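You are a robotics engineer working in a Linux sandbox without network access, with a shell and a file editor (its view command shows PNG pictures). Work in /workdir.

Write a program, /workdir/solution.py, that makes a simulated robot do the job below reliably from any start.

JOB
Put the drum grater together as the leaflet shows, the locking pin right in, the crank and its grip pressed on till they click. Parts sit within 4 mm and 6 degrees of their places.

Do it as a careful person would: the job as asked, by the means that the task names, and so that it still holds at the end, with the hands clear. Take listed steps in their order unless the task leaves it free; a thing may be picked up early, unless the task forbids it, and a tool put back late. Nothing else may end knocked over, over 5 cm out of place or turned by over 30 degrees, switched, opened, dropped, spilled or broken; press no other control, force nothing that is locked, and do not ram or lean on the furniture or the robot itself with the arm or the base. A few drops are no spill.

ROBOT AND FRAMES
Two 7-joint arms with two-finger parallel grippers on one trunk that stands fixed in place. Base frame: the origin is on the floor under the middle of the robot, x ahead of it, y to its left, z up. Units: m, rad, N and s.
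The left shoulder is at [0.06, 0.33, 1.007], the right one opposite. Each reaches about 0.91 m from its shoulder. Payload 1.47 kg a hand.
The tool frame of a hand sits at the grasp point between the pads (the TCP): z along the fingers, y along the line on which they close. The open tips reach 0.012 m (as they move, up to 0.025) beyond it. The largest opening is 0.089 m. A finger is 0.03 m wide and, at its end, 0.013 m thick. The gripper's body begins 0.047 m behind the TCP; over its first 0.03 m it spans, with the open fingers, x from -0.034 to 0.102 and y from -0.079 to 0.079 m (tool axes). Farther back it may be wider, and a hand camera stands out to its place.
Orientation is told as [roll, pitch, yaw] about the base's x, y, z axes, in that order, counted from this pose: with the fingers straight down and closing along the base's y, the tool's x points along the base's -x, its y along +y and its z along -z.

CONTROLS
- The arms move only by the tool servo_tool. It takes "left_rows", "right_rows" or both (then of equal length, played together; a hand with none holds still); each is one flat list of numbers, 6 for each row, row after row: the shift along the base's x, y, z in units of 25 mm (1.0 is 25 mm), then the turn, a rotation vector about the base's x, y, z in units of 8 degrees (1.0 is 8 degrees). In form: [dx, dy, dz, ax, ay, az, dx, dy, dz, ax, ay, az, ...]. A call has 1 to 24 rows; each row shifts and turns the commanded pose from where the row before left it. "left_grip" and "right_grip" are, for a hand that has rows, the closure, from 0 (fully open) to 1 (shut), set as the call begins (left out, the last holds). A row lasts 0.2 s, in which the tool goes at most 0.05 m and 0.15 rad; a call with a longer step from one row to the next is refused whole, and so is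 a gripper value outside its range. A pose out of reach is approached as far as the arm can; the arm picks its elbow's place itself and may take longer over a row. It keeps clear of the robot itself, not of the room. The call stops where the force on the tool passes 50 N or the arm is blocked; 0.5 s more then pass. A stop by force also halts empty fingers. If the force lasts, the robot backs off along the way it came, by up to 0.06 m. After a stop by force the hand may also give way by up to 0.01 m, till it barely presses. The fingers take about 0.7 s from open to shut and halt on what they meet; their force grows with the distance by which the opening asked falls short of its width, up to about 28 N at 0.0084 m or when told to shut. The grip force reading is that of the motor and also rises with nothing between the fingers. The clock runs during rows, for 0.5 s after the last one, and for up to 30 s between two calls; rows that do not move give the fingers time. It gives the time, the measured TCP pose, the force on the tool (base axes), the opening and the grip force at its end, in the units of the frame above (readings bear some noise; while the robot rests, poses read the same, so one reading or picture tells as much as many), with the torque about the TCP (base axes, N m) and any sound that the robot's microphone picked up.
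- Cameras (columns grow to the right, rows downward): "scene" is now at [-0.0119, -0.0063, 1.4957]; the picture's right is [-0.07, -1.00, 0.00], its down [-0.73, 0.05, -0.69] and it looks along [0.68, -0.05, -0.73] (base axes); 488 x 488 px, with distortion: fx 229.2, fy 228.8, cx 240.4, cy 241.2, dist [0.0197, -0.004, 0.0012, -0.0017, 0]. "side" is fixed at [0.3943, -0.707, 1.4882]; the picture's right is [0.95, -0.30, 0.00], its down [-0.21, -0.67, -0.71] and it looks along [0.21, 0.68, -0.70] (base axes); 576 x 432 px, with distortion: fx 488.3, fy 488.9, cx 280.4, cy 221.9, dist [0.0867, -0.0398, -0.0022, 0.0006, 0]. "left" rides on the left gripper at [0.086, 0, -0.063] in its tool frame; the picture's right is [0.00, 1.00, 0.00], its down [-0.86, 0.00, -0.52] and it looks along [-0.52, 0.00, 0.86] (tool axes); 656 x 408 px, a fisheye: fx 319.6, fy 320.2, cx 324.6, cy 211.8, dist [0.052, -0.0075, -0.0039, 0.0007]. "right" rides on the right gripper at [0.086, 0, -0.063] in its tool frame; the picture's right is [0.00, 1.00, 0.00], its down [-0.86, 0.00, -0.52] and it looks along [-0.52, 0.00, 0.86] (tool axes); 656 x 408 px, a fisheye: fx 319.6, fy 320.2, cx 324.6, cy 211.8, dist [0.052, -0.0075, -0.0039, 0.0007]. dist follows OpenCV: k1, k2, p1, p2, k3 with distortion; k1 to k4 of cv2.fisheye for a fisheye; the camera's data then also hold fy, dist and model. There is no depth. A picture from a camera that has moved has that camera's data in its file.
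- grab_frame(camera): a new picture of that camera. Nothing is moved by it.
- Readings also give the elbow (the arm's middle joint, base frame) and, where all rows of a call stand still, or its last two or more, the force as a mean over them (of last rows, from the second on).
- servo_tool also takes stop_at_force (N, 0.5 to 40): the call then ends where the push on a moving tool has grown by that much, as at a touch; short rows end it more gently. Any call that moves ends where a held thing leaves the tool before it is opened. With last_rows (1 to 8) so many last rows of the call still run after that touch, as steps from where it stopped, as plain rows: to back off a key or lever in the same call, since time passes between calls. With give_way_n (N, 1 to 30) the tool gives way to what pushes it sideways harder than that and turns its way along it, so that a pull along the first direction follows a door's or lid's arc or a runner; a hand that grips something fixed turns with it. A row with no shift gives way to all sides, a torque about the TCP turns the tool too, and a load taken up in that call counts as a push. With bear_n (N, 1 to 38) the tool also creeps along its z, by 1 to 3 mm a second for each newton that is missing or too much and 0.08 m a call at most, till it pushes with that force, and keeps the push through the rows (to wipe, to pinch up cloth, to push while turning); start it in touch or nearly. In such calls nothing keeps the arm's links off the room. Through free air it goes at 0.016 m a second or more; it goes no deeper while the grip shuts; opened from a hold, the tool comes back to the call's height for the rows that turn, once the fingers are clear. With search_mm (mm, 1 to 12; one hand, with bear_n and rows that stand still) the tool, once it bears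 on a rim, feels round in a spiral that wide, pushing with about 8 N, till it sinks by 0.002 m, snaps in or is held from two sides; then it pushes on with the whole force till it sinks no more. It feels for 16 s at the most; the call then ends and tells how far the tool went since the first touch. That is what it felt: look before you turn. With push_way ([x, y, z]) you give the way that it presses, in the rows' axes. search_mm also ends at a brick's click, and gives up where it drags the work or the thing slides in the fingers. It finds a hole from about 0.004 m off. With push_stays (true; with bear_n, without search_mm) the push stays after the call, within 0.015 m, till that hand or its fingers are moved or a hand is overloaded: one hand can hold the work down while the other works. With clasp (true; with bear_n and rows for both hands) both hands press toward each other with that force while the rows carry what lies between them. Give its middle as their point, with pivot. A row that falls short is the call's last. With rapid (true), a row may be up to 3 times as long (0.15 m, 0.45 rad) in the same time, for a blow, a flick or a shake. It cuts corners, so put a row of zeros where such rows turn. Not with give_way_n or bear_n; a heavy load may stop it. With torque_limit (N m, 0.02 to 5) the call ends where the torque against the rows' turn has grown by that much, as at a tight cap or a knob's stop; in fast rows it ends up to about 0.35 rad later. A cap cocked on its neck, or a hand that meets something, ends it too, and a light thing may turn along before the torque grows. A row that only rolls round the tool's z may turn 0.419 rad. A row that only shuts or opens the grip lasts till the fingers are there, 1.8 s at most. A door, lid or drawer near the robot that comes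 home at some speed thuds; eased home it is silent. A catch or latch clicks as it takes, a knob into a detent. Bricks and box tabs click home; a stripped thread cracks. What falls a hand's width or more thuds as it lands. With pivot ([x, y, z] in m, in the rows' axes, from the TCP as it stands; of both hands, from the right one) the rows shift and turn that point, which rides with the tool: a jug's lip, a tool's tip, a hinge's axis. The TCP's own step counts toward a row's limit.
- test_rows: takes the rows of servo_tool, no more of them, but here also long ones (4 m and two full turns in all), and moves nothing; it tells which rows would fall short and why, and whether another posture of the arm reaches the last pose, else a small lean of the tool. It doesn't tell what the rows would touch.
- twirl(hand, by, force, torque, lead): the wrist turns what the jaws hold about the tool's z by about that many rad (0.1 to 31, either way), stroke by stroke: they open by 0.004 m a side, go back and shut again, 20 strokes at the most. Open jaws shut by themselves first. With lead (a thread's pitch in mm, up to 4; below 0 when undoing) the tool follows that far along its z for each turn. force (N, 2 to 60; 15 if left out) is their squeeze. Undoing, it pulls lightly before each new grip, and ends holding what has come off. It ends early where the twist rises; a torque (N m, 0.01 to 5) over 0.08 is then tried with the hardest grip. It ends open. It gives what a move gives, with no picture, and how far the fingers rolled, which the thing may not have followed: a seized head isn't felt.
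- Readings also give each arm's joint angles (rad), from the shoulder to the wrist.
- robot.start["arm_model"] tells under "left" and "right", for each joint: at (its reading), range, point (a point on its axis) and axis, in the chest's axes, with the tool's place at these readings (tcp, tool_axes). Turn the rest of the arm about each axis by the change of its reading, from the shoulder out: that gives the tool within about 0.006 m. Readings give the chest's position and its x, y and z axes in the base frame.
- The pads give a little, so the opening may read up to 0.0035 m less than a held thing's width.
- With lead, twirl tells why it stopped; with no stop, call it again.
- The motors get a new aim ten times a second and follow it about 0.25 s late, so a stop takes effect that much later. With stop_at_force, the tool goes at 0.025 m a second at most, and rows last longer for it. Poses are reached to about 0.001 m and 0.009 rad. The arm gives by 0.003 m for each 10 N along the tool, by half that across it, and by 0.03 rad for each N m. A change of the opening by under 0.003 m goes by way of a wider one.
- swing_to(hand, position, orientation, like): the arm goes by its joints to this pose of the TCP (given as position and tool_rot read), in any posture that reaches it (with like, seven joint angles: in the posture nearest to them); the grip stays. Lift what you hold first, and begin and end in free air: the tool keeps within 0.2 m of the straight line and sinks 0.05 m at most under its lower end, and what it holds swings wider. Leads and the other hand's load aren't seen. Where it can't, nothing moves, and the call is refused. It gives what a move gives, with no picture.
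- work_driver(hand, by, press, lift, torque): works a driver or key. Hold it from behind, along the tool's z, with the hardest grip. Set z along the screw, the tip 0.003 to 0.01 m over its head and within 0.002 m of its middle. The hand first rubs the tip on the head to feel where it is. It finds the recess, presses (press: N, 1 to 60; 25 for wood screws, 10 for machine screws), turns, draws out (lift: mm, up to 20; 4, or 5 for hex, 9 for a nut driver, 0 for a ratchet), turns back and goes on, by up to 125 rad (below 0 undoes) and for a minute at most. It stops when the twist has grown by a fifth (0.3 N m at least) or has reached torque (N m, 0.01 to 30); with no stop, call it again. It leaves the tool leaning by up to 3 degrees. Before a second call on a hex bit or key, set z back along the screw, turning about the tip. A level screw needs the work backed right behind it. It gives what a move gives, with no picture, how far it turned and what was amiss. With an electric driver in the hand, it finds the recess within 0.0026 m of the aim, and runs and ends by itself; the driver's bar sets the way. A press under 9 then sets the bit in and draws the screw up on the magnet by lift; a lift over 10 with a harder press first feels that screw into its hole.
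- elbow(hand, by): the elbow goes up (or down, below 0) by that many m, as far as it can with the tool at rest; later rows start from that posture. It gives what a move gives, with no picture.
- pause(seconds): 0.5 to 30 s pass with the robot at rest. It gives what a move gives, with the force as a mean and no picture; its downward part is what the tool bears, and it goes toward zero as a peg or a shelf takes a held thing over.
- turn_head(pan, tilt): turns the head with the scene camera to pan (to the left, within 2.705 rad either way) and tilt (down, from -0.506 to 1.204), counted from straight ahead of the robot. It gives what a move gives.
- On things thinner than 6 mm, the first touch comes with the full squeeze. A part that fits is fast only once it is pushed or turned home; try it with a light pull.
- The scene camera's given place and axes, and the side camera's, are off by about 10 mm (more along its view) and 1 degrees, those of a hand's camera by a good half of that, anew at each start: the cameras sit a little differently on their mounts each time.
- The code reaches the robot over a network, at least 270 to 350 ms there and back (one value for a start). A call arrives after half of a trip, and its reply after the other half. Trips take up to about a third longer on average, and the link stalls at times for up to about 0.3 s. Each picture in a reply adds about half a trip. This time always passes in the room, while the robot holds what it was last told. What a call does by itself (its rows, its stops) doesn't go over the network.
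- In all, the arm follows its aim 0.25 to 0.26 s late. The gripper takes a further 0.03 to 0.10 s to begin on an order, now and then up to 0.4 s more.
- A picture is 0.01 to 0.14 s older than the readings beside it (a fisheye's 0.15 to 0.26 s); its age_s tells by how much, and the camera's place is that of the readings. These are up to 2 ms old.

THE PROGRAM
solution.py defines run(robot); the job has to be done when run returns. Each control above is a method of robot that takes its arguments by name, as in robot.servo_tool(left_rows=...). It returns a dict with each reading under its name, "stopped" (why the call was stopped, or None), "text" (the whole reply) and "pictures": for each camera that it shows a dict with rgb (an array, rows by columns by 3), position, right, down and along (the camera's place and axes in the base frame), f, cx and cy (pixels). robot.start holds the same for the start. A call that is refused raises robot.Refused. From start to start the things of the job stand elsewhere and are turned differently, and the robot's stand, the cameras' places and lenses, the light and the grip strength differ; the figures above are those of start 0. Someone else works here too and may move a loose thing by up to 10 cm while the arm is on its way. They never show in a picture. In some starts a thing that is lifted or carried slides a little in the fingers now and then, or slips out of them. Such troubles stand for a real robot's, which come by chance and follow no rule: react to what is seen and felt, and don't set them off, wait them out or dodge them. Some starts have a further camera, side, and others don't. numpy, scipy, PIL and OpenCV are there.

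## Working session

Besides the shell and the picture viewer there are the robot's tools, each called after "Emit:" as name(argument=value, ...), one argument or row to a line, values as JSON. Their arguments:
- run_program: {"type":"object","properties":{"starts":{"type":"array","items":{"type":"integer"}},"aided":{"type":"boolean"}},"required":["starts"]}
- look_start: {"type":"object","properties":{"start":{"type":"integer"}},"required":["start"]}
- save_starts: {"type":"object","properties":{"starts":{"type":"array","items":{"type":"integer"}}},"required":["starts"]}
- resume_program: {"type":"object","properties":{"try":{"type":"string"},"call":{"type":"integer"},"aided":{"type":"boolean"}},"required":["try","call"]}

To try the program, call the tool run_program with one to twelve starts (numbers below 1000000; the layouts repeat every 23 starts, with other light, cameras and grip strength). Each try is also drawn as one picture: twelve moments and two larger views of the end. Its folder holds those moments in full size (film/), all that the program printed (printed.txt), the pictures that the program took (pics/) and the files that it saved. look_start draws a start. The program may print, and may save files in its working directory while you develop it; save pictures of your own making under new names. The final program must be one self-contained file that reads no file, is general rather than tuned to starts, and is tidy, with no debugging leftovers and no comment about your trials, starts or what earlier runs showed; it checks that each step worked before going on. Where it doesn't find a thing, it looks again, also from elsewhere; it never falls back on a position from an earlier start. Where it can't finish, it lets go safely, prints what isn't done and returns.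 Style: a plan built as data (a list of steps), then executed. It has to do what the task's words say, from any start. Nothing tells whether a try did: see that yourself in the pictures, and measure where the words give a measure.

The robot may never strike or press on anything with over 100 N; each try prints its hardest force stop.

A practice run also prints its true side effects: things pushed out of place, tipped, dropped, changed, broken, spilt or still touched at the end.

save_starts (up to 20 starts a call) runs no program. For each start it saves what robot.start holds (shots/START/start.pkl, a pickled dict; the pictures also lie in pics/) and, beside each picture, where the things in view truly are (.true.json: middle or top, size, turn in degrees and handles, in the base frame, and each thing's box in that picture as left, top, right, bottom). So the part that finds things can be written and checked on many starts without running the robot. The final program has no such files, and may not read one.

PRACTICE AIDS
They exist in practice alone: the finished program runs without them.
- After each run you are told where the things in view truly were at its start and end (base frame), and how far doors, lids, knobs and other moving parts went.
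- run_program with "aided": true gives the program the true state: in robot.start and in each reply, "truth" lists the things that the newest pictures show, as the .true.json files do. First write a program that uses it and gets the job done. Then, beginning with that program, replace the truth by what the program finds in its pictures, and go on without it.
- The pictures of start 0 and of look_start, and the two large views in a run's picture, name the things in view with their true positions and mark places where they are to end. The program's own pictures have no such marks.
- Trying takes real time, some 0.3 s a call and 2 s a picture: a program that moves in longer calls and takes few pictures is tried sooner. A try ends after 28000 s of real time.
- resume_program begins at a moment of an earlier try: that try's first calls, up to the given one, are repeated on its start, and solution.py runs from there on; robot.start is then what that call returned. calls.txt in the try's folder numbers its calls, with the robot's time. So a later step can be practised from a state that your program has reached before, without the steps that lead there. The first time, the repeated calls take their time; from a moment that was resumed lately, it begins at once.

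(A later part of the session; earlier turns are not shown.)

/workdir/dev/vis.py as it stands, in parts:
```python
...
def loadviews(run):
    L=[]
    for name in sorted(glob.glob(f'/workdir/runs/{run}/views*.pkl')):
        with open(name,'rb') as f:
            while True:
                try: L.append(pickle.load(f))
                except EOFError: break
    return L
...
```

```bash
cd /workdir; f(){ sed -e 's/(truth of [0-9]*)//' -e 's/  */ /g' -e 's/ T\[[^]]*\]//g' -e "s/{'stop_at_force': \([0-9.]*\)}/sf\1/" -e 's/stopped in row/row/' | grep -v "elbow" | cut -c1-190; }; awk '$1>=489 && $1<=615 && $2!="grab_" && $2!="pause"' runs/038_start104/arms.txt | cut -d' ' -f1-12 | awk 'NR%2==1 || $2=="swing"' | head -50; echo; sed -n 700,1080p runs/038_start110/log.txt | f | grep -v "servo\|view#"
```

```text
491 servo 0.89 -0.43 -0.7 2.42 0.14 0.83 -1.09 0.03 0.42 1.29
496 elbow 0.76 -0.39 -0.57 2.42 0.22 0.85 -1.16 0.03 0.4 1.29
500 servo 0.66 0.34 -0.74 1.7 0.82 1.15 -1.6 0.19 0.27 1.27
507 servo 0.47 0.33 -0.44 1.91 0.72 0.29 -0.71 0.19 0.29 1.27
514 servo 0.9 0.3 -1.19 2.18 0.31 0.17 0.06 0.17 0.27 1.28
520 elbow 0.8 0.24 -1.09 2.19 0.07 0.16 0.25 0.16 0.3 1.29
526 elbow 2.66 0.51 -2.65 2.62 0.48 0.49 -0.35 -0.02 0.26 1.29
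529 elbow 2.29 0.03 -2.3 1.91 0.03 1.25 -0.01 0.11 0.32 1.3
530 swing 1.58 0.0 -1.58 1.88 0.0 1.26 0.08 0.11 0.33 1.3
532 servo 0.66 -0.81 -0.77 2.62 -1.02 0.74 0.8 -0.06 0.47 1.24
535 servo 0.66 -0.81 -0.77 2.62 -1.02 0.74 0.8 -0.07 0.47 1.24
539 servo 0.66 -0.81 -0.77 2.62 -1.02 0.74 0.8 -0.07 0.47 1.24
541 servo 0.66 -0.81 -0.77 2.62 -1.02 0.74 0.8 -0.07 0.47 1.24
545 servo 0.66 -0.81 -0.77 2.62 -1.02 0.74 0.8 -0.07 0.47 1.24
547 servo 0.66 -0.81 -0.77 2.62 -1.02 0.74 0.8 -0.07 0.47 1.24
549 servo 0.66 -0.81 -0.77 2.62 -1.02 0.74 0.8 -0.07 0.47 1.24
553 servo 0.66 -0.81 -0.77 2.62 -1.02 0.74 0.8 -0.07 0.47 1.24
555 servo 0.66 -0.81 -0.77 2.62 -1.02 0.74 0.8 -0.07 0.47 1.24
559 elbow 0.24 -0.63 -0.44 2.67 -0.62 0.51 0.52 -0.07 0.38 1.27
563 servo 1.93 -0.45 -1.68 1.91 0.1 1.06 -1.41 0.15 0.43 1.27
569 servo 1.95 0.01 -1.95 1.9 0.0 1.25 -1.57 0.11 0.33 1.3
571 swing 2.35 0.01 -2.35 1.9 0.01 1.25 -0.23 0.11 0.33 1.3
578 elbow 2.95 -0.25 -2.68 1.9 0.03 0.42 -0.24 0.18 0.33 1.28
581 elbow 2.37 0.02 -2.37 1.9 0.01 1.25 -0.44 0.11 0.33 1.3
582 swing 2.33 0.02 -2.34 1.9 0.02 1.25 -0.08 0.11 0.33 1.3
585 servo 2.32 -0.22 -2.43 1.97 -0.24 0.41 0.11 0.16 0.38 1.29
591 servo 2.2 0.03 -2.22 1.91 0.02 1.25 0.07 0.11 0.32 1.3
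593 swing 2.19 0.01 -2.2 1.89 0.01 1.26 0.08 0.11 0.33 1.3
600 elbow 2.77 0.61 -2.95 2.72 0.15 0.42 -0.04 -0.06 0.27 1.27
603 elbow 2.47 0.01 -2.47 1.9 0.01 1.25 0.26 0.11 0.33 1.3
604 swing 2.33 0.01 -2.33 1.9 0.01 1.26 1.53 0.11 0.33 1.3
606 servo 2.95 -1.04 -1.82 1.24 -0.8 1.46 1.92 0.33 0.33 1.14
611 servo 1.81 -0.83 -1.33 1.84 -0.8 1.56 1.57 0.16 0.52 1.22
613 swing 0.63 -0.01 -0.62 1.9 -0.01 1.25 2.41 0.11 0.33 1.3

580 1140s next_move pusher -> <pusher* r c7.5 50/-86/341>45/-120/280 to[ 545. -325. 744.] -30 ROUGH> [2s]
580 1140s approach <pusher* r c7.5 50/-86/341>45/-120/280 to[ 545. -325. 744.] -30 ROUGH>
585 1152s in_place pusher -> False score0.12 seen170 err[58.2 26.1 1.6] yaw-5.1 up[-10. 0.1 -0.9] tilt90 [0s]
585 1152s confirm pusher -> False err[-0.1 0.2 -0.6] yaw-3.8 up[-10. 0.2 0. ] tilt90 [3s]
585 1152s next_move pusher -> <pusher* r c7.5 30/108/305>60/79/313 to[ 595. -350. 744.] -30 ROUGH> [5s]
585 1152s approach <pusher* r c7.5 30/108/305>60/79/313 to[ 595. -350. 744.] -30 ROUGH>
590 1171s in_place pusher -> True score0.60 seen158 err[ 2. 1. -0.6] yaw-4.4 up[-10. 0.2 0. ] tilt90 [0s]
590 1171s confirm pusher -> True err[ 2.4 1.3 -0.6] yaw-4.6 up[-10. 0.2 0. ] tilt90 [1s]
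590 1171s take <pusher* r c7.5 30/109/306>60/79/313 to[ 595. -350. 744.] -30 ROUGH>
590 1171s reach_down right 
593 1178s in_place pusher -> True score0.42 seen124 err[ 1.7 0.4 -0.6] yaw-4.3 up[-10. 0.2 0. ] tilt90 [0s]
595 1181s set_down <pusher* r c7.5 30/109/306>60/79/313 to[ 595. -350. 744.] -30 ROUGH>
595 1181s carry <pusher* r c7.5 30/109/306>60/79/313 to[ 595. -350. 744.] -30 ROUGH>
597 1187s line_up <pusher* r c7.5 30/109/306>60/79/313 to[ 595. -350. 744.] -30 ROUGH>
599 1188s fit_held pusher -> score0.67 d[ 4. -0.2 -2.7] r[-0.1 0.2 -0.1] err[ 0.4 -0.3 2.7] yaw0.8 up[ 0.1 -0. 10. ] tilt0 [1s]
602 1192s fit_held pusher -> score0.68 d[0.4 0.1 0. ] r[-0.1 -0. 0.1] err[0.3 0.3 3.5] yaw0.8 up[ 0. 0. 10.] tilt0 [0s]
603 1196s release right
605 1200s next_move pusher -> <pusher r c1.0 0/-2/464>0/-1/465 to[475.4 -91.9 908. ] 1> [0s]
605 1200s approach <pusher r c1.0 0/-2/464>0/-1/465 to[475.4 -91.9 908. ] 1>
610 1207s in_place pusher -> False score0.22 seen145 err[-0.5 6.6 -0. ] yaw4.1 up[-0. -0. 10.] tilt0 [0s]
610 1207s confirm pusher -> False err[-0.3 -0.5 0. ] yaw-0.2 up[-0. 0. 10.] tilt0 [3s]
610 1207s next_move pusher -> <pusher r c1.0 0/-89/466>0/-91/465 to[475.4 -91.9 908. ] 91> [0s]
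610 1207s approach <pusher r c1.0 0/-89/466>0/-91/465 to[475.4 -91.9 908. ] 91>
612 1212s . test right hand would fall short: row 5, 6, 7, 8, 9, 10, 11, 12, 13, 14, 15 (row 5: joint 6, 7 at its end (1 is at the shoulder); short by 0.002 m and 0.052 rad; another posture 
612 1212s unwind right -89.07 0.04
613 1212s . test right hand would fall short: row 5, 6 (row 5: joint 6, 7 at its end (1 is at the shoulder); short by 0.021 m and 0.0 rad; another posture of the arm reaches the last pose)
616 1220s . swing rx0 p[ 534.7 -330. 1020. ] F[ 0.7 -0.2 -0.3] w36.7 
620 1226s in_place pusher -> True score0.76 seen145 err[-0.6 -1.2 0. ] yaw-0.7 up[-0. 0. 10.] tilt0 [0s]
620 1226s confirm pusher -> True err[-0.5 -0.7 0. ] yaw-0.6 up[-0. 0. 10.] tilt0 [0s]
620 1226s take <pusher r c1.0 0/-89/466>0/-91/465 to[475.4 -91.9 908. ] 91>
620 1226s reach_down right 
623 1231s in_place pusher -> True score0.72 seen144 err[-0.4 -1.3 0. ] yaw-1.0 up[-0. 0. 10.] tilt0 [0s]
625 1235s carry <pusher r c1.0 0/-89/466>0/-91/465 to[475.4 -91.9 908. ] 91>
627 1240s line_up <pusher r c1.0 0/-89/466>0/-91/465 to[475.4 -91.9 908. ] 91> pusher
629 1241s fit_held pusher -> score0.60 d[-1. -1.2 -0.2] r[1.3 0. 0.5] err[ 0.3 -1.8 0.2] yaw-1.6 up[-0.1 0.2 10. ] tilt1 [0s]
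629 1241s sight_seat pusher -> d[ 0.4 -0.2 -0. ] foot err[ 0.4 -0.7 0.8] yaw-0.2 up[-0. -0. 10.] tilt0 [0s]
629 1241s home_in pusher right 
632 1251s release right
636 1256s sight_part pusher -> off5.4 merit0.70 est[ 1.6 -0.3 5.2] true[0. 1.6 0. ] tilt1 [1s]
636 1256s inspect pusher -> True [1s]
636 1256s insert pin
636 1256s SETBACK the pin was not found
636 1256s review pin
636 1256s let_go
636 1256s survey 
671 1296s sight_part pusher -> off2.6 merit0.63 est[1.6 0.9 1.8] true[0. 1.6 0. ] tilt1 [2s]
671 1296s inspect pusher 0.48 -> True [2s]
671 1296s sight_part hopper -> off1.7 merit0.32 est[ 1.4 1. -0.1] true[ 82.2 182.2 -176. ] tilt86 [1s]
671 1296s inspect hopper 0.48 -> False [1s]
671 1296s sight_part grip -> off7.2 merit0.79 est[-4.5 -6.9 1. ] true[-4.5 -7.9 0.7] tilt90 [1s]
671 1296s inspect grip 0.48 -> True [1s]
671 1296s sight_part tub -> off1.1 merit0.68 est[ 0.8 -0.7 0.3] true[ 1. -0. 0.] tilt0 [2s]
671 1296s inspect tub 0.48 -> True [2s]
671 1296s find_parts -> 
 hopper 0.80 err[-0.3 -0.1 0.1] yaw-0.4 up[-0. 10. 0.6] tilt86 
 pin 0.23 NOT FOUND [83s]
671 1296s sight_part pin -> off1.4 merit0.47 est[ 0.1 -1.4 -0.2] true[-0.3 -1.4 -0.5] tilt92 [1s]
671 1296s inspect pin 0.48 0.23 -> False [1s]
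671 1296s sight_part hopper -> off1.8 merit0.32 est[ 1.5 1. -0.1] true[ 82.2 182.2 -176. ] tilt86 [1s]
671 1296s inspect hopper 0.48 0.80 -> False [1s]
671 1296s side_views pin left right
694 1363s sight_part pin -> off1.2 merit0.70 est[-0.3 -1.2 -0.1] true[-0.3 -1.4 -0.5] tilt92 [2s]
694 1363s inspect pin 0.48 0.23 -> True [2s]
694 1363s sight_part hopper -> off1.3 merit0.40 est[-0.1 -0.3 1.3] true[ 82.2 182.2 -176. ] tilt86 [1s]
694 1363s inspect hopper 0.48 0.80 -> False [1s]
694 1363s press drum right in
701 1379s sight_seat drum right in -> d[-0.8 -0. -0.1] foot err[-0.7 0.3 0.8] yaw-0.3 up[-0. -0. 10.] tilt0 [0s]
702 1382s home_in drum right in left 
711 1399s press pin right in
718 1415s sight_seat pin right in -> d[ 0.3 -0.5 -0. ] foot err[ 1.3 -1.1 0.8] yaw-0.3 up[-0. -0. 10.] tilt0 [0s]
719 1417s home_in pin right in right 
723 1428s insert hopper
723 1428s next_move hopper -> <hopper*T r c4.9 26/63/586>30/46/368 to[ 612.6 -320.8 757.2] 60 ROUGH> [10s]
723 1428s approach <hopper*T r c4.9 26/63/586>30/46/368 to[ 612.6 -320.8 757.2] 60 ROUGH>
728 1451s in_place hopper -> True score0.67 seen350 err[0. 0.1 0.1] yaw-0.2 up[-0. 10. 0.6] tilt86 [0s]
728 1451s confirm hopper -> True err[-0.1 0.1 -0. ] yaw-0.5 up[ 0. 10. 0.6] tilt86 [0s]
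728 1451s take <hopper*T r c4.9 26/63/585>30/46/368 to[ 612.6 -320.8 757.2] 60 ROUGH>
728 1451s reach_down right 
731 1457s in_place hopper -> True score0.60 seen290 err[-0.2 0.1 -0. ] yaw-0.6 up[ 0. 10. 0.6] tilt86 [0s]
733 1461s set_down <hopper*T r c4.9 26/63/585>30/46/368 to[ 612.6 -320.8 757.2] 60 ROUGH>
733 1461s carry <hopper*T r c4.9 26/63/585>30/46/368 to[ 612.6 -320.8 757.2] 60 ROUGH>
736 1466s line_up <hopper*T r c4.9 26/63/585>30/46/368 to[ 612.6 -320.8 757.2] 60 ROUGH>
738 1467s fit_held hopper -> score0.72 d[ 2.8 -0.1 0.2] r[0.1 0.2 0.5] err[0.3 0. 0.2] yaw-0.2 up[0. 5. 8.7] tilt30 [1s]
739 1472s release right
741 1476s survey 
753 1492s unwind right -12.43 0.09
757 1499s . swing rx0 p[ 535.2 -330.3 1020.4] F[ 0.1 0. -0.4] w88.7 
777 1520s sight_part pusher -> off1.3 merit0.43 est[ 0.7 0.9 -0.7] true[2. 1.5 0. ] tilt3 [1s]
777 1520s inspect pusher 0.48 -> False [1s]
777 1520s sight_part grip -> off5.2 merit0.79 est[-2.1 -5.1 1.1] true[-1.5 -7. 0.7] tilt90 [1s]
777 1520s inspect grip 0.48 -> True [1s]
777 1520s sight_part pin -> off0.3 merit0.39 est[ 0.1 -0.2 0.1] true[ 0.7 -1.4 -0.5] tilt92 [1s]
777 1520s inspect pin 0.48 -> False [1s]
777 1520s sight_part tub -> off0.8 merit0.71 est[ 0.4 -0.6 0.1] true[ 1. -0. 0.] tilt0 [1s]
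777 1520s inspect tub 0.48 -> True [1s]
777 1520s find_parts -> 
 hopper 0.76 err[-0.3 -1. 0. ] yaw-0.2 up[ 0. -0. 10.] tilt0 
 pin 0.34 err[-15.9 -23.1 -20.3] yaw6.7 up[6.9 0.1 7.2] tilt92 
 pusher 0.32 NOT FOUND [64s]
777 1520s sight_part pin -> off0.4 merit0.39 est[ 0.2 -0.4 0. ] true[ 0.7 -1.4 -0.5] tilt92 [1s]
777 1520s inspect pin 0.48 0.34 -> False [1s]
777 1520s sight_part hopper -> off2.4 merit0.29 est[ 0.8 1.3 -1.9] true[ 244.6 149.3 -183. ] tilt0 [0s]
777 1520s inspect hopper 0.48 0.76 -> False [0s]
777 1520s sight_part pusher -> off1.3 merit0.43 est[ 0.7 0.9 -0.6] true[2. 1.5 0. ] tilt3 [1s]
777 1520s inspect pusher 0.48 0.32 -> False [1s]
777 1520s next_move hopper -> <hopper r c1.0 0/-61/492>0/-61/452 to[474.4 -91.5 927. ] 91> [0s]
777 1520s approach <hopper r c1.0 0/-61/492>0/-61/452 to[474.4 -91.5 927. ] 91>
782 1559s in_place hopper -> True score0.69 seen312 err[-0.8 -1. -0. ] yaw-0.1 up[ 0. -0. 10.] tilt0 [0s]
782 1559s confirm hopper -> True err[-0.5 -1. -0. ] yaw-0.1 up[ 0.1 -0.1 10. ] tilt0 [1s]
782 1559s take <hopper r c1.0 1/-62/489>0/-61/452 to[474.4 -91.5 927. ] 91>
782 1559s reach_down right 
785 1566s in_place hopper -> True score0.53 seen301 err[-0.2 -0.8 -0. ] yaw-0.2 up[ 0.1 -0.1 10. ] tilt0 [0s]
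787 1570s carry <hopper r c1.0 1/-62/489>0/-61/452 to[474.4 -91.5 927. ] 91>
790 1576s line_up <hopper r c1.0 1/-62/489>0/-61/452 to[474.4 -91.5 927. ] 91> hopper
792 1577s fit_held hopper -> score0.57 d[ 0.1 -0.1 -0.1] r[ 0.2 -0.9 -0.1] err[-0.4 -0.8 0.7] yaw0.8 up[-0.2 0.1 10. ] tilt2 [1s]
792 1577s sight_seat hopper -> d[0. 0. 0.] foot err[ 2.3 -0.9 -5.2] yaw0.1 up[-0. -0. 10.] tilt4 [0s]
795 1582s fit_held hopper -> score0.56 d[-0.5 -0.1 -0.2] r[ 0.2 -0.2 -0.1] err[-0.5 -0.7 -0. ] yaw0.0 up[-0. 0. 10.] tilt0 [0s]
795 1582s sight_seat hopper -> d[0. 0. 0.] foot err[ 2. -1.9 -9.2] yaw0.5 up[-0. -0. 10.] tilt6 [0s]
795 1582s home_in hopper right 
808 1606s release right
812 1611s sight_part hopper -> off2.4 merit0.65 est[2.2 0.5 0.9] true[ 1. -0.6 0. ] tilt0 [0s]
812 1611s inspect hopper -> True [0s]
812 1611s insert pin
812 1611s next_move pin -> <pin* l c-0.6 25/-111/409>25/-106/532 to[ 464.7 -243.1 814.7] -82 SHOVE [ 22.6 -128. 0. ]> [75s]
812 1611s approach <pin* l c-0.6 25/-111/409>25/-106/532 to[ 464.7 -243.1 814.7] -82 SHOVE [ 22.6 -128. 0. ]>
820 1658s in_place pin -> False score0.27 seen89 err[-11. -23.1 -20.3] yaw10.0 up[6.9 0.1 7.2] tilt92 [0s]
820 1658s SETBACK the pin is not where it was
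820 1658s review pin
820 1658s let_go
820 1658s survey 
848 1693s sight_part hopper -> off0.7 merit0.62 est[ 0.6 -0.1 -0.2] true[ 1. -0.6 0. ] tilt0 [0s]
848 1693s inspect hopper 0.48 -> True [0s]
848 1693s sight_part grip -> off4.4 merit0.65 est[-3. -4.2 1.3] true[-2.3 -7. 0.7] tilt90 [0s]
848 1693s inspect grip 0.48 -> True [0s]
848 1693s sight_part tub -> off1.0 merit0.72 est[ 0.5 -0.7 0.4] true[1. 0. 0.] tilt0 [1s]
848 1693s inspect tub 0.48 -> True [1s]
848 1693s find_parts -> 
 pin 0.13 NOT FOUND
 pusher 0.42 err[ -21.1 -66.4 -126.2] yaw-4.3 up[-9.1 -4.2 -0.6] tilt3 [27s]
848 1693s sight_part pin -> off0.9 merit0.31 est[ 0.2 -0.8 0. ] true[ 0.3 -2.6 -0.5] tilt92 [0s]
848 1693s inspect pin 0.48 0.13 -> False [0s]
848 1693s sight_part pusher -> off0.8 merit0.54 est[-0.1 0.7 0.4] true[-0. 0.4 0. ] tilt3 [0s]
848 1693s inspect pusher 0.48 0.42 -> True [0s]
848 1693s side_views pin left right
868 1754s sight_part pin -> off1.6 merit0.68 est[ 0.1 -1.5 -0.4] true[ 0.3 -2.6 -0.5] tilt92 [1s]
868 1754s inspect pin 0.48 0.13 -> True [1s]
868 1754s press drum right in
875 1766s sight_seat drum right in -> d[-0.5 -0.1 -0.1] foot err[-0.9 -0. 0.8] yaw-0.3 up[-0. -0. 10.] tilt0 [0s]
876 1768s home_in drum right in left 
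883 1783s press pin right in
890 1798s sight_seat pin right in -> d[ 0.3 -0.6 -0. ] foot err[ 0.8 -1.3 0.8] yaw-0.3 up[-0. -0. 10.] tilt0 [0s]
891 1800s home_in pin right in right 
893 1807s plumb crank straight down
898 1820s sight_seat crank straight down -> d[0.5 0.1 0.1] foot err[ 0. -0.3 0.8] yaw-0.1 up[-0. -0. 10.] tilt0 [0s]
898 1820s reach_down right 
905 1833s sight_part grip -> off1.9 merit0.72 est[-1.9 0.3 0.4] true[-1.4 -0. -0.3] tilt90 [0s]
905 1833s check look at the top
905 1833s side_views look at the top right
913 1843s sight_part hopper -> off1.2 merit0.71 est[0.9 0.6 0.5] true[1. 0.4 0. ] tilt0 [1s]
913 1843s inspect hopper -> True [1s]
```

```bash
cd /workdir; f(){ sed -e 's/(truth of [0-9]*)//' -e 's/  */ /g' -e 's/ T\[[^]]*\]//g' -e "s/{'stop_at_force': \([0-9.]*\)}/sf\1/" -e 's/stopped in row/row/' | grep -v "elbow" | cut -c1-220; }; sed -n 485,700p runs/038_start110/log.txt | f | grep -v "servo lx[0-9]* .* rx\|view#"; grep -h "heard" runs/038_start110/log.txt | f
```

```text
393 772s fit_held hopper -> score0.68 d[ 0.6 -0.2 -0.7] r[ 0.3 0.2 -0.1] err[ 0.3 -0.3 0.3] yaw-0.2 up[ 0. 0.1 10. ] tilt1 [1s]
393 772s sight_seat hopper -> d[2. 0.1 0. ] foot err[0.7 1.4 0.8] yaw-0.3 up[-0. -0. 10.] tilt0 [0s]
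393 772s home_in hopper right 
394 778s . servo rx15 p[476.4 -74. 965.4] F[-1. 1.5 0.8] w57.8 sf6 row 15 (right hand): F
394 778s release right
395 779s . servo rx1 p[476.4 -74.1 965.4] F[1.1 0. 0.1] w74.0 {'right_grip': 0.17} 
396 781s . servo rx7 p[ 475.7 -56.7 1027.6] F[ 0.1 -1.2 -0.8] w74.0 
398 782s sight_part hopper -> off2.7 merit0.68 est[1.8 0.9 1.8] true[1. 1.6 0. ] tilt0 [0s]
398 782s inspect hopper -> True [0s]
398 782s insert pusher
398 782s next_move pusher -> <pusher r c1.1 0/-47/497>0/-60/466 to[474.7 -89.7 908. ] 91> [0s]
398 782s approach <pusher r c1.1 0/-47/497>0/-60/466 to[474.7 -89.7 908. ] 91>
401 790s . servo rx17 p[ 629.9 -323.5 896.7] F[0.3 0. 0.6] w37.4 {'right_grip': 0.58} 
403 792s in_place pusher -> True score0.77 seen147 err[ 0. -0.3 0. ] yaw0.2 up[-0. -0. 10.] tilt0 [0s]
403 792s confirm pusher -> True err[ 0.2 -0.1 0. ] yaw0.2 up[-0. -0. 10.] tilt0 [0s]
403 792s take <pusher r c1.1 0/-47/497>0/-60/466 to[474.7 -89.7 908. ] 91>
403 792s reach_down right 
404 796s . servo rx15 p[ 627.9 -323.6 826.4] F[-0.4 0.8 0.3] w37.4 sf7 
406 798s in_place pusher -> True score0.65 seen176 err[ 0.1 -0.1 0. ] yaw0.3 up[-0. -0. 10.] tilt0 [0s]
407 800s . servo rx1 p[ 628.2 -324.1 828.3] F[-0.2 1. 2.7] w23.2 {'right_grip': 1.0} 
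408 801s . servo rx3 p[ 626.7 -322.9 845.9] F[0.2 0. 0.4] w23.2 
411 805s . servo rx7 p[ 569.1 -237.1 940.3] F[ 0.2 -0.5 -0.7] w23.2 
411 805s FORCED DROP pusher at [ 570.7 -235.4 857.7]
412 806s . servo rx2 p[ 556.8 -217.7 985.1] F[ 0.4 0.4 -1.4] w42.9 {'right_grip': 0.51} heard: thud
413 808s . servo rx1 p[ 557. -218.3 985.9] F[-0.8 -1. -0.6] w0.0 {'right_grip': 1.0} 
413 808s SETBACK the part slipped in the right hand
413 808s review pusher
413 808s let_go
413 808s survey 
451 850s sight_part hopper -> off1.1 merit0.64 est[ 1. 0.6 -0. ] true[1. 1.6 0. ] tilt0 [1s]
451 850s inspect hopper 0.48 -> True [1s]
451 850s sight_part grip -> off0.1 merit0.83 est[-3. 0.1 -0.1] true[-1.4 1. -0.3] tilt90 [1s]
451 850s inspect grip 0.48 -> True [1s]
451 850s sight_part pin -> off1.1 merit0.43 est[ 0.2 -1.1 -0. ] true[ 0.7 -0.4 -0.5] tilt92 [1s]
451 850s inspect pin 0.48 -> False [1s]
451 850s sight_part tub -> off0.6 merit0.69 est[ 0.2 -0.4 0.3] true[ 1. -0. 0.] tilt0 [1s]
451 850s inspect tub 0.48 -> True [1s]
451 850s find_parts -> 
 pin 0.19 NOT FOUND
 pusher 0.77 err[ 0.3 -0.4 0.2] yaw-17.7 up[-10. 0. 0.] tilt90 [43s]
451 850s sight_part pin -> off1.1 merit0.43 est[ 0.1 -1.1 -0. ] true[ 0.7 -0.4 -0.5] tilt92 [1s]
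451 850s inspect pin 0.48 0.19 -> False [1s]
451 850s sight_part pusher -> off3.3 merit0.21 est[ 1.1 -2.6 1.7] true[ 14.6 208.4 -192. ] tilt90 [1s]
451 850s inspect pusher 0.48 0.77 -> False [1s]
451 850s side_views pusher left right
454 885s . servo rx6 p[ 465.3 -410.8 1005.7] F[ 0.5 0.2 -0.8] w89.0 
455 886s unwind left 103.42 0.09
457 889s . servo lx7 p[ 533.7 328.1 1021.7] F[ 0. -0.6 0.1] w88.9 
459 893s . swing lx0 p[ 535.2 330.1 1019.5] F[-1.1 0. -0.4] w88.9 
461 897s . servo lx11 p[ 477.9 11.5 1016.5] F[-0.4 0.3 -0.4] w88.9 {'left_grip': 0.0} 
464 900s unwind left 153.63 0.09
466 904s . servo lx11 p[ 533.2 330.6 1018.8] F[-0.5 0.7 0.4] w88.9 
468 908s . swing lx0 p[ 535. 330. 1019.7] F[-0.8 0.5 0.2] w88.9 
470 912s . servo lx11 p[ 468.7 11.1 1017.1] F[-0.5 0.3 0. ] w88.9 {'left_grip': 0.0} 
473 915s unwind left 4.53 0
475 919s . servo lx11 p[ 534.8 333. 1022.2] F[ 0.2 0.1 -0.1] w88.9 
477 924s . swing lx0 p[ 535. 330.4 1020. ] F[ 0. -0.1 -0.2] w88.9 
479 926s . servo lx7 p[ 465.2 410.3 1009.2] F[-0.5 0.4 0.5] w88.9 
482 932s . servo rx17 p[ 473.4 -193.6 1015.2] F[-0.2 0.2 -0.3] w89.0 {'right_grip': 0.0} 
486 937s . servo rx9 p[ 480.2 -194.3 1017.6] F[ 0.4 -0.3 -0.5] w89.0 {'right_grip': 0.0} 
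488 939s sight_part pin -> off1.8 merit0.71 est[ 0.3 -1.7 -0.5] true[ 0.7 -0.4 -0.5] tilt92 [2s]
488 939s inspect pin 0.48 0.19 -> True [2s]
488 939s sight_part pusher -> off5.6 merit0.18 est[-1.5 0.8 -5.3] true[ 14.6 208.4 -192. ] tilt90 [2s]
488 939s inspect pusher 0.48 0.77 -> False [2s]
488 939s insert pusher
488 939s approach <pusher* r c2.5 nan/-73/572>nan/-70/584 to[655.3 -32.4 757.2] 25 SHOVE [ 0. 40. 0.]>
490 960s . servo rx24 p[ 679.9 -146.6 959.7] F[-0.5 0.5 0. ] w89.0 {'right_grip': 0.0} 
491 962s . servo rx6 p[ 681.4 -143. 847.4] F[ 1. -0.2 0.2] w89.0 {'right_grip': 0.0} 
493 964s in_place pusher -> True score0.72 seen153 err[-0.3 -0.5 0.2] yaw39.8 up[-10. 0. -0.] tilt90 [0s]
493 964s confirm pusher -> True err[-0.1 -0.4 1. ] yaw-20.3 up[-10. 0. -0.1] tilt90 [0s]
493 964s shove <pusher* r c2.5 0/-74/572>nan/-70/584 to[655.3 -32.4 757.2] 25 SHOVE [ 0. 40. 0.]>
494 966s . servo rx1 p[ 681.1 -143.2 846.9] F[-0.1 -0.7 -0.7] w0.1 {'right_grip': 1.0} 
494 966s reach_down right 
495 969s . servo rx13 p[ 679.2 -146.2 784.5] F[-0.9 -0.3 0.4] w0.1 sf7 
496 972s . servo rx9 p[ 678.3 -107.5 784.8] F[0.5 0.3 0.1] w0.1 sf6 
497 973s . servo rx2 p[ 678.1 -112.4 786.3] F[ 0. 0.4 -0.6] w0.1 
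498 975s . servo rx7 p[ 679.6 -113.1 849.3] F[-1.3 -0.5 0.7] w0.1 
498 975s survey 
499 976s unwind left -76.36 0.09
501 979s . servo lx7 p[ 534.5 330.5 1019.9] F[0.3 0.1 0. ] w88.9 
503 984s . swing lx0 p[ 535.2 329.3 1019.7] F[ 0.2 -0.6 0.7] w88.9 
511 993s unwind left -12.43 0.09
513 996s . servo lx6 p[ 534.9 333.1 1024.6] F[-0.2 1.1 0. ] w88.9 
515 1000s . swing lx0 p[ 534.9 329.9 1019.5] F[-0.2 -0.2 -0.6] w88.9 
522 1008s unwind left -3.55 0.09
524 1011s . servo lx8 p[ 538.9 330.1 1019.7] F[ 0.5 -0.7 0.5] w88.9 
526 1016s . swing lx0 p[ 534.7 330.5 1019.8] F[-0.4 0.3 -0.3] w88.9 
533 1023s unwind left 4.53 0.09
535 1026s . servo lx7 p[ 535.7 333.4 1021.6] F[ 0.6 0.3 -0.4] w88.9 
537 1030s . swing lx0 p[ 534.8 330.6 1019.6] F[-0.3 0. -0.1] w88.9 
543 1035s sight_part hopper -> off1.0 merit0.66 est[ 0.8 0.1 -0.6] true[1. 1.6 0. ] tilt0 [1s]
543 1035s inspect hopper 0.48 -> True [1s]
543 1035s sight_part grip -> off0.6 merit0.83 est[-2.5 -0.1 0.3] true[-1.4 1. -0.3] tilt90 [1s]
543 1035s inspect grip 0.48 -> True [1s]
543 1035s sight_part pin -> off0.8 merit0.33 est[-0. -0.8 0.2] true[ 0.7 -0.4 -0.5] tilt92 [1s]
543 1035s inspect pin 0.48 -> False [1s]
543 1035s sight_part tub -> off0.7 merit0.71 est[ 0.1 -0.6 0.2] true[ 1. -0. 0.] tilt0 [2s]
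543 1035s inspect tub 0.48 -> True [2s]
543 1035s find_parts -> 
 pusher 0.78 err[ 0.2 -0.6 0.2] yaw3.8 up[-10. 0. -0.] tilt90 
 pin 0.20 NOT FOUND [41s]
543 1035s sight_part pin -> off0.8 merit0.33 est[ 0. -0.7 0.1] true[ 0.7 -0.4 -0.5] tilt92 [1s]
543 1035s inspect pin 0.48 0.20 -> False [1s]
543 1035s sight_part pusher -> off6.9 merit0.17 est[ 2.5 -1. -6.4] true[ -18.4 206.9 -192. ] tilt90 [1s]
543 1035s inspect pusher 0.48 0.78 -> False [1s]
543 1035s next_move pusher -> <pusher* l c8.3 15/-6/587>15/-76/572 to[651. 40.6 757.2] -5 ROUGH> [3s]
543 1035s approach <pusher* l c8.3 15/-6/587>15/-76/572 to[651. 40.6 757.2] -5 ROUGH>
544 1068s unwind left -6.48 0.05
546 1070s . servo lx7 p[ 534. 329.1 1017.9] F[-0.3 1.1 0.2] w88.9 
548 1075s . swing lx0 p[ 535. 330.5 1019.8] F[ 0.2 -0.5 -0.5] w88.9 
550 1082s . servo lx23 p[654.6 -49.6 834.1] F[ 0.1 -0.7 0.5] w49.0 {'left_grip': 0.46} 
552 1084s in_place pusher -> True score0.61 seen159 err[-0.5 -0.5 0.2] yaw41.8 up[-10. 0. 0.] tilt90 [0s]
552 1084s confirm pusher -> True err[-0.1 -0.7 0.4] yaw-12.2 up[-10. -0. 0.1] tilt90 [0s]
552 1084s take <pusher* l c8.3 16/-7/585>15/-76/572 to[651. 40.6 757.2] -5 ROUGH>
552 1084s reach_down left 
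553 1088s . servo lx14 p[671.4 -62.1 773.7] F[0.1 0.5 0.1] w49.0 sf7 
554 1090s . servo lx7 p[658.8 -49.3 835.8] F[-0.2 0.6 -0.5] w49.0 
555 1092s . servo lx3 p[657.8 -51.5 897.6] F[-0.3 0.3 0. ] w88.9 {'left_grip': 0.0} 
557 1093s in_place pusher -> True score0.64 seen163 err[-0.3 -0.9 0.4] yaw-12.0 up[-10. -0. 0.1] tilt90 [0s]
557 1093s confirm pusher -> True err[ 0.2 -1.1 0.4] yaw-4.1 up[-10. 0.1 -0.9] tilt90 [0s]
557 1093s next_move pusher -> <pusher* r c8.5 5/60/602>5/131/425 to[ 595.3 -268. 766.3] 47 ROUGH> [3s]
557 1093s approach <pusher* r c8.5 5/60/602>5/131/425 to[ 595.3 -268. 766.3] 47 ROUGH>
560 1104s . servo lx19 p[ 465.3 411.6 1003.3] F[ 0. 0.9 -0.3] w88.9 
562 1110s . servo rx21 p[677. -70. 838.8] F[ 0.1 0.8 -0.2] w48.9 {'right_grip': 0.46} 
564 1111s in_place pusher -> True score0.55 seen179 err[ 2.1 -1.6 0.4] yaw-4.1 up[-10. 0.1 -0.9] tilt90 [0s]
564 1111s confirm pusher -> True err[ 0.1 -0.5 -1.9] yaw-2.9 up[-9.9 0.1 -1. ] tilt90 [1s]
564 1111s take <pusher* r c8.5 6/60/604>5/131/425 to[ 595.3 -268. 766.3] 47 ROUGH>
564 1111s reach_down right 
565 1117s . servo rx14 p[672.7 -64.5 771.3] F[0.2 0.2 0.4] w48.9 sf7 
567 1118s in_place pusher -> True score0.49 seen183 err[-1. -0.2 -1.9] yaw-3.5 up[-9.9 0.1 -1. ] tilt90 [0s]
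568 1120s . servo rx1 p[673.1 -64.3 772.2] F[0.1 0.3 0. ] w35.2 {'right_grip': 1.0} 
569 1122s . servo rx3 p[673. -63.3 791.8] F[ 0.1 0. -0.9] w35.2 
569 1122s set_down <pusher* r c8.5 6/60/604>5/131/425 to[ 595.3 -268. 766.3] 47 ROUGH>
569 1122s carry <pusher* r c8.5 6/60/604>5/131/425 to[ 595.3 -268. 766.3] 47 ROUGH>
572 1127s . servo rx14 p[ 576.4 -292.6 803.4] F[ 0.2 0.4 -0.1] w35.2 
572 1127s line_up <pusher* r c8.5 6/60/604>5/131/425 to[ 595.3 -268. 766.3] 47 ROUGH>
574 1128s fit_held pusher -> score0.56 d[ 0.4 -0.8 -3. ] r[ 0.1 7.3 -0.1] err[ 0.7 -1. 0.3] yaw17.4 up[-10. 0.1 0.4] tilt89 [0s]
575 1131s . servo rx1 p[ 574.5 -292.4 802.2] F[ 0.7 -0.2 -0.5] w35.2 sf10 
577 1132s fit_held pusher -> score0.58 d[-0.2 0.3 -0.2] r[ 0.1 -0.1 0.1] err[ 0.9 -0.8 0.2] yaw-6.0 up[-10. 0.1 -0.9] tilt97 [1s]
578 1136s . servo rx11 p[ 574. -292.8 778.9] F[-0.6 0.3 0.2] w35.2 sf4 row 10 (right hand): F
578 1136s release right
579 1137s . servo rx1 p[ 573.9 -292.8 778.8] F[0.2 0. 0.6] w50.8 {'right_grip': 0.42} 
580 1140s . servo rx8 p[ 564.7 -304.5 841.1] F[ 0.5 0.2 -0.6] w50.8 
296 583s . servo lx2 p[474.8 -26.5 892. ] F[-0.4 3.4 1.7] w45.8 rx2 p[ 511.6 -155.9 917.1] F[-0.1 -4.2 1.6] w12.2 sf10 heard: snap
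347 680s . servo rx2 p[ 448.2 -175.2 851.1] F[ 0.2 -1.7 -0.1] w22.9 sf7 heard: snap
412 806s . servo rx2 p[ 556.8 -217.7 985.1] F[ 0.4 0.4 -1.4] w42.9 {'right_grip': 0.51} heard: thud
```

```bash
cd /workdir; grep -h "heard" runs/038_start110/log.txt | cut -c1-200; cd dev; python - <<'E'
from vis import *
for i,l in enumerate(loadviews('038_start110')):
    if 535<l['n']<650:
        print(i,l['n'],l['hand'],l['tag'],[(t['name'].split()[-1],t['centre'],t['tilt']) for t in l['truth'] if t['name'].split()[-1] in('hopper','foot','grip')])
E
cd ..; grep -n "^5[4-6][0-9] " runs/038_start110/log.txt | grep "elbow" | cut -c1-150;  awk '$1>=556 && $1<=585' runs/038_start110/arms.txt | cut -d' ' -f1,2,13-22
```

```text
296   583s     . servo lx2 p[474.8 -26.5 892. ] F[-0.4  3.4  1.7] w45.8 rx2 p[ 511.6 -155.9  917.1] F[-0.1 -4.2  1.6] w12.2 T[  1.   0. -15.] T[-13.   9.  21.] {'stop_at_force': 10}  heard: snap
347   680s     . servo rx2 p[ 448.2 -175.2  851.1] F[ 0.2 -1.7 -0.1] w22.9 T[-6.  2. -8.] {'stop_at_force': 7}  heard: snap
412   806s   . servo rx2 p[ 556.8 -217.7  985.1] F[ 0.4  0.4 -1.4] w42.9 {'right_grip': 0.51}  heard: thud
95 542 left survey  [('foot', [0.474, -0.067, 0.762], 0), ('hopper', [0.476, -0.092, 0.944], 0), ('grip', [0.477, -0.181, 0.823], 90)]
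96 543 right survey  [('foot', [0.474, -0.067, 0.762], 0), ('hopper', [0.476, -0.092, 0.944], 0), ('grip', [0.477, -0.181, 0.823], 90)]
97 552 left approach pusher [('foot', [0.474, -0.067, 0.762], 0), ('hopper', [0.476, -0.092, 0.944], 0), ('grip', [0.477, -0.181, 0.823], 90)]
98 557 left take pusher [('foot', [0.474, -0.067, 0.762], 0), ('hopper', [0.476, -0.092, 0.944], 0), ('grip', [0.477, -0.181, 0.823], 90)]
99 564 right approach pusher [('foot', [0.474, -0.067, 0.762], 0), ('hopper', [0.476, -0.092, 0.944], 0), ('grip', [0.477, -0.181, 0.823], 90)]
100 567 right take pusher [('foot', [0.474, -0.067, 0.762], 0), ('hopper', [0.476, -0.092, 0.944], 0), ('grip', [0.477, -0.181, 0.823], 90)]
101 574 right line_up pusher [('foot', [0.474, -0.067, 0.762], 0), ('hopper', [0.476, -0.092, 0.944], 0), ('grip', [0.477, -0.181, 0.823], 90)]
102 577 right line_up pusher [('foot', [0.474, -0.067, 0.762], 0), ('hopper', [0.476, -0.092, 0.944], 0), ('grip', [0.477, -0.181, 0.823], 90)]
103 585 right approach pusher [('foot', [0.474, -0.067, 0.762], 0), ('hopper', [0.476, -0.092, 0.944], 0), ('grip', [0.477, -0.181, 0.823], 90)]
104 590 right approach pusher [('foot', [0.474, -0.067, 0.762], 0), ('hopper', [0.476, -0.092, 0.944], 0), ('grip', [0.477, -0.181, 0.823], 90)]
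105 593 right take pusher [('foot', [0.474, -0.067, 0.762], 0), ('hopper', [0.476, -0.092, 0.944], 0), ('grip', [0.477, -0.181, 0.823], 90)]
106 599 right line_up pusher [('foot', [0.474, -0.067, 0.762], 0), ('hopper', [0.476, -0.065, 0.943], 29), ('grip', [0.476, -0.18, 0.824], 90)]
107 602 right line_up pusher [('foot', [0.474, -0.067, 0.762], 0), ('hopper', [0.475, -0.065, 0.943], 29), ('grip', [0.476, -0.18, 0.823], 90)]
108 610 right approach pusher [('foot', [0.474, -0.067, 0.762], 0), ('hopper', [0.475, -0.066, 0.943], 29), ('grip', [0.467, -0.178, 0.824], 90)]
109 620 right approach pusher [('foot', [0.474, -0.067, 0.762], 0), ('hopper', [0.475, -0.066, 0.943], 29), ('grip', [0.467, -0.178, 0.824], 90)]
110 623 right take pusher [('foot', [0.474, -0.067, 0.762], 0), ('hopper', [0.475, -0.066, 0.943], 29), ('grip', [0.467, -0.178, 0.824], 90)]
111 629 right line_up pusher pusher [('foot', [0.474, -0.067, 0.762], 0), ('hopper', [0.475, -0.055, 0.946], 51), ('grip', [0.467, -0.178, 0.824], 90)]
112 636 right insert pusher [('foot', [0.474, -0.067, 0.762], 0), ('hopper', [0.658, -0.17, 0.768], 86), ('grip', [0.468, -0.178, 0.824], 90)]
113 642 left survey  [('foot', [0.474, -0.067, 0.762], 0), ('hopper', [0.658, -0.17, 0.768], 86), ('grip', [0.468, -0.178, 0.824], 90)]
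114 643 right survey  [('foot', [0.474, -0.067, 0.762], 0), ('hopper', [0.658, -0.17, 0.768], 86), ('grip', [0.468, -0.178, 0.824], 90)]
115 649 left survey  [('foot', [0.474, -0.067, 0.762], 0), ('hopper', [0.658, -0.17, 0.768], 86), ('grip', [0.468, -0.178, 0.824], 90)]
655:544  1068s     . elbow lx0 p[ 467.2  411.5 1009.5] F[-0.1 -1.   0.9] w88.9  
658:547  1071s       . elbow lx0 p[ 533.9  329.  1017.9] F[-1.1  0.3 -0.5] w88.9  
674:558  1099s     . elbow lx0 p[657.9 -51.7 897.4] F[-0.1  0.  -0.5] w88.9  
556 pause -0.26 -0.59 0.08 2.7 -0.0 0.42 0.09 -0.06 -0.3 1.28
558 elbow -0.26 -0.59 0.08 2.7 -0.0 0.42 0.09 -0.06 -0.3 1.28
560 servo -0.26 -0.59 0.08 2.7 -0.0 0.42 0.09 -0.06 -0.3 1.28
562 servo 0.11 0.92 0.46 1.11 -0.3 1.22 1.18 0.32 -0.28 1.15
563 pause 0.11 0.92 0.46 1.11 -0.3 1.22 1.18 0.32 -0.28 1.15
565 servo 0.13 1.01 0.43 1.14 -0.3 1.1 1.19 0.33 -0.27 1.12
566 pause 0.12 1.01 0.43 1.14 -0.3 1.1 1.19 0.33 -0.27 1.12
568 servo 0.12 1.01 0.43 1.14 -0.3 1.1 1.19 0.33 -0.27 1.12
569 servo 0.13 0.98 0.44 1.13 -0.29 1.14 1.19 0.32 -0.27 1.13
570 elbow 0.21 0.96 0.29 1.14 -0.16 1.12 1.13 0.32 -0.26 1.13
572 servo 0.1 0.36 -0.05 2.11 0.14 0.61 2.19 0.21 -0.32 1.26
573 pause 0.1 0.36 -0.05 2.11 0.14 0.61 2.19 0.21 -0.32 1.26
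575 servo 0.01 0.32 0.03 2.19 0.32 0.5 2.01 0.2 -0.33 1.27
576 pause 0.01 0.32 0.03 2.19 0.32 0.5 2.01 0.2 -0.33 1.27
578 servo 0.0 0.38 0.04 2.19 0.35 0.45 1.97 0.22 -0.33 1.26
579 servo 0.0 0.38 0.04 2.19 0.35 0.45 1.97 0.22 -0.33 1.26
580 servo 0.0 0.22 0.0 2.21 0.3 0.6 2.0 0.17 -0.33 1.28
582 servo -0.2 0.0 -0.07 2.4 1.2 0.78 -1.7 0.11 -0.34 1.3
583 servo -0.23 0.24 -0.09 2.4 1.48 0.83 -2.48 0.18 -0.36 1.28
584 pause -0.23 0.24 -0.09 2.4 1.48 0.83 -2.48 0.17 -0.36 1.28
```

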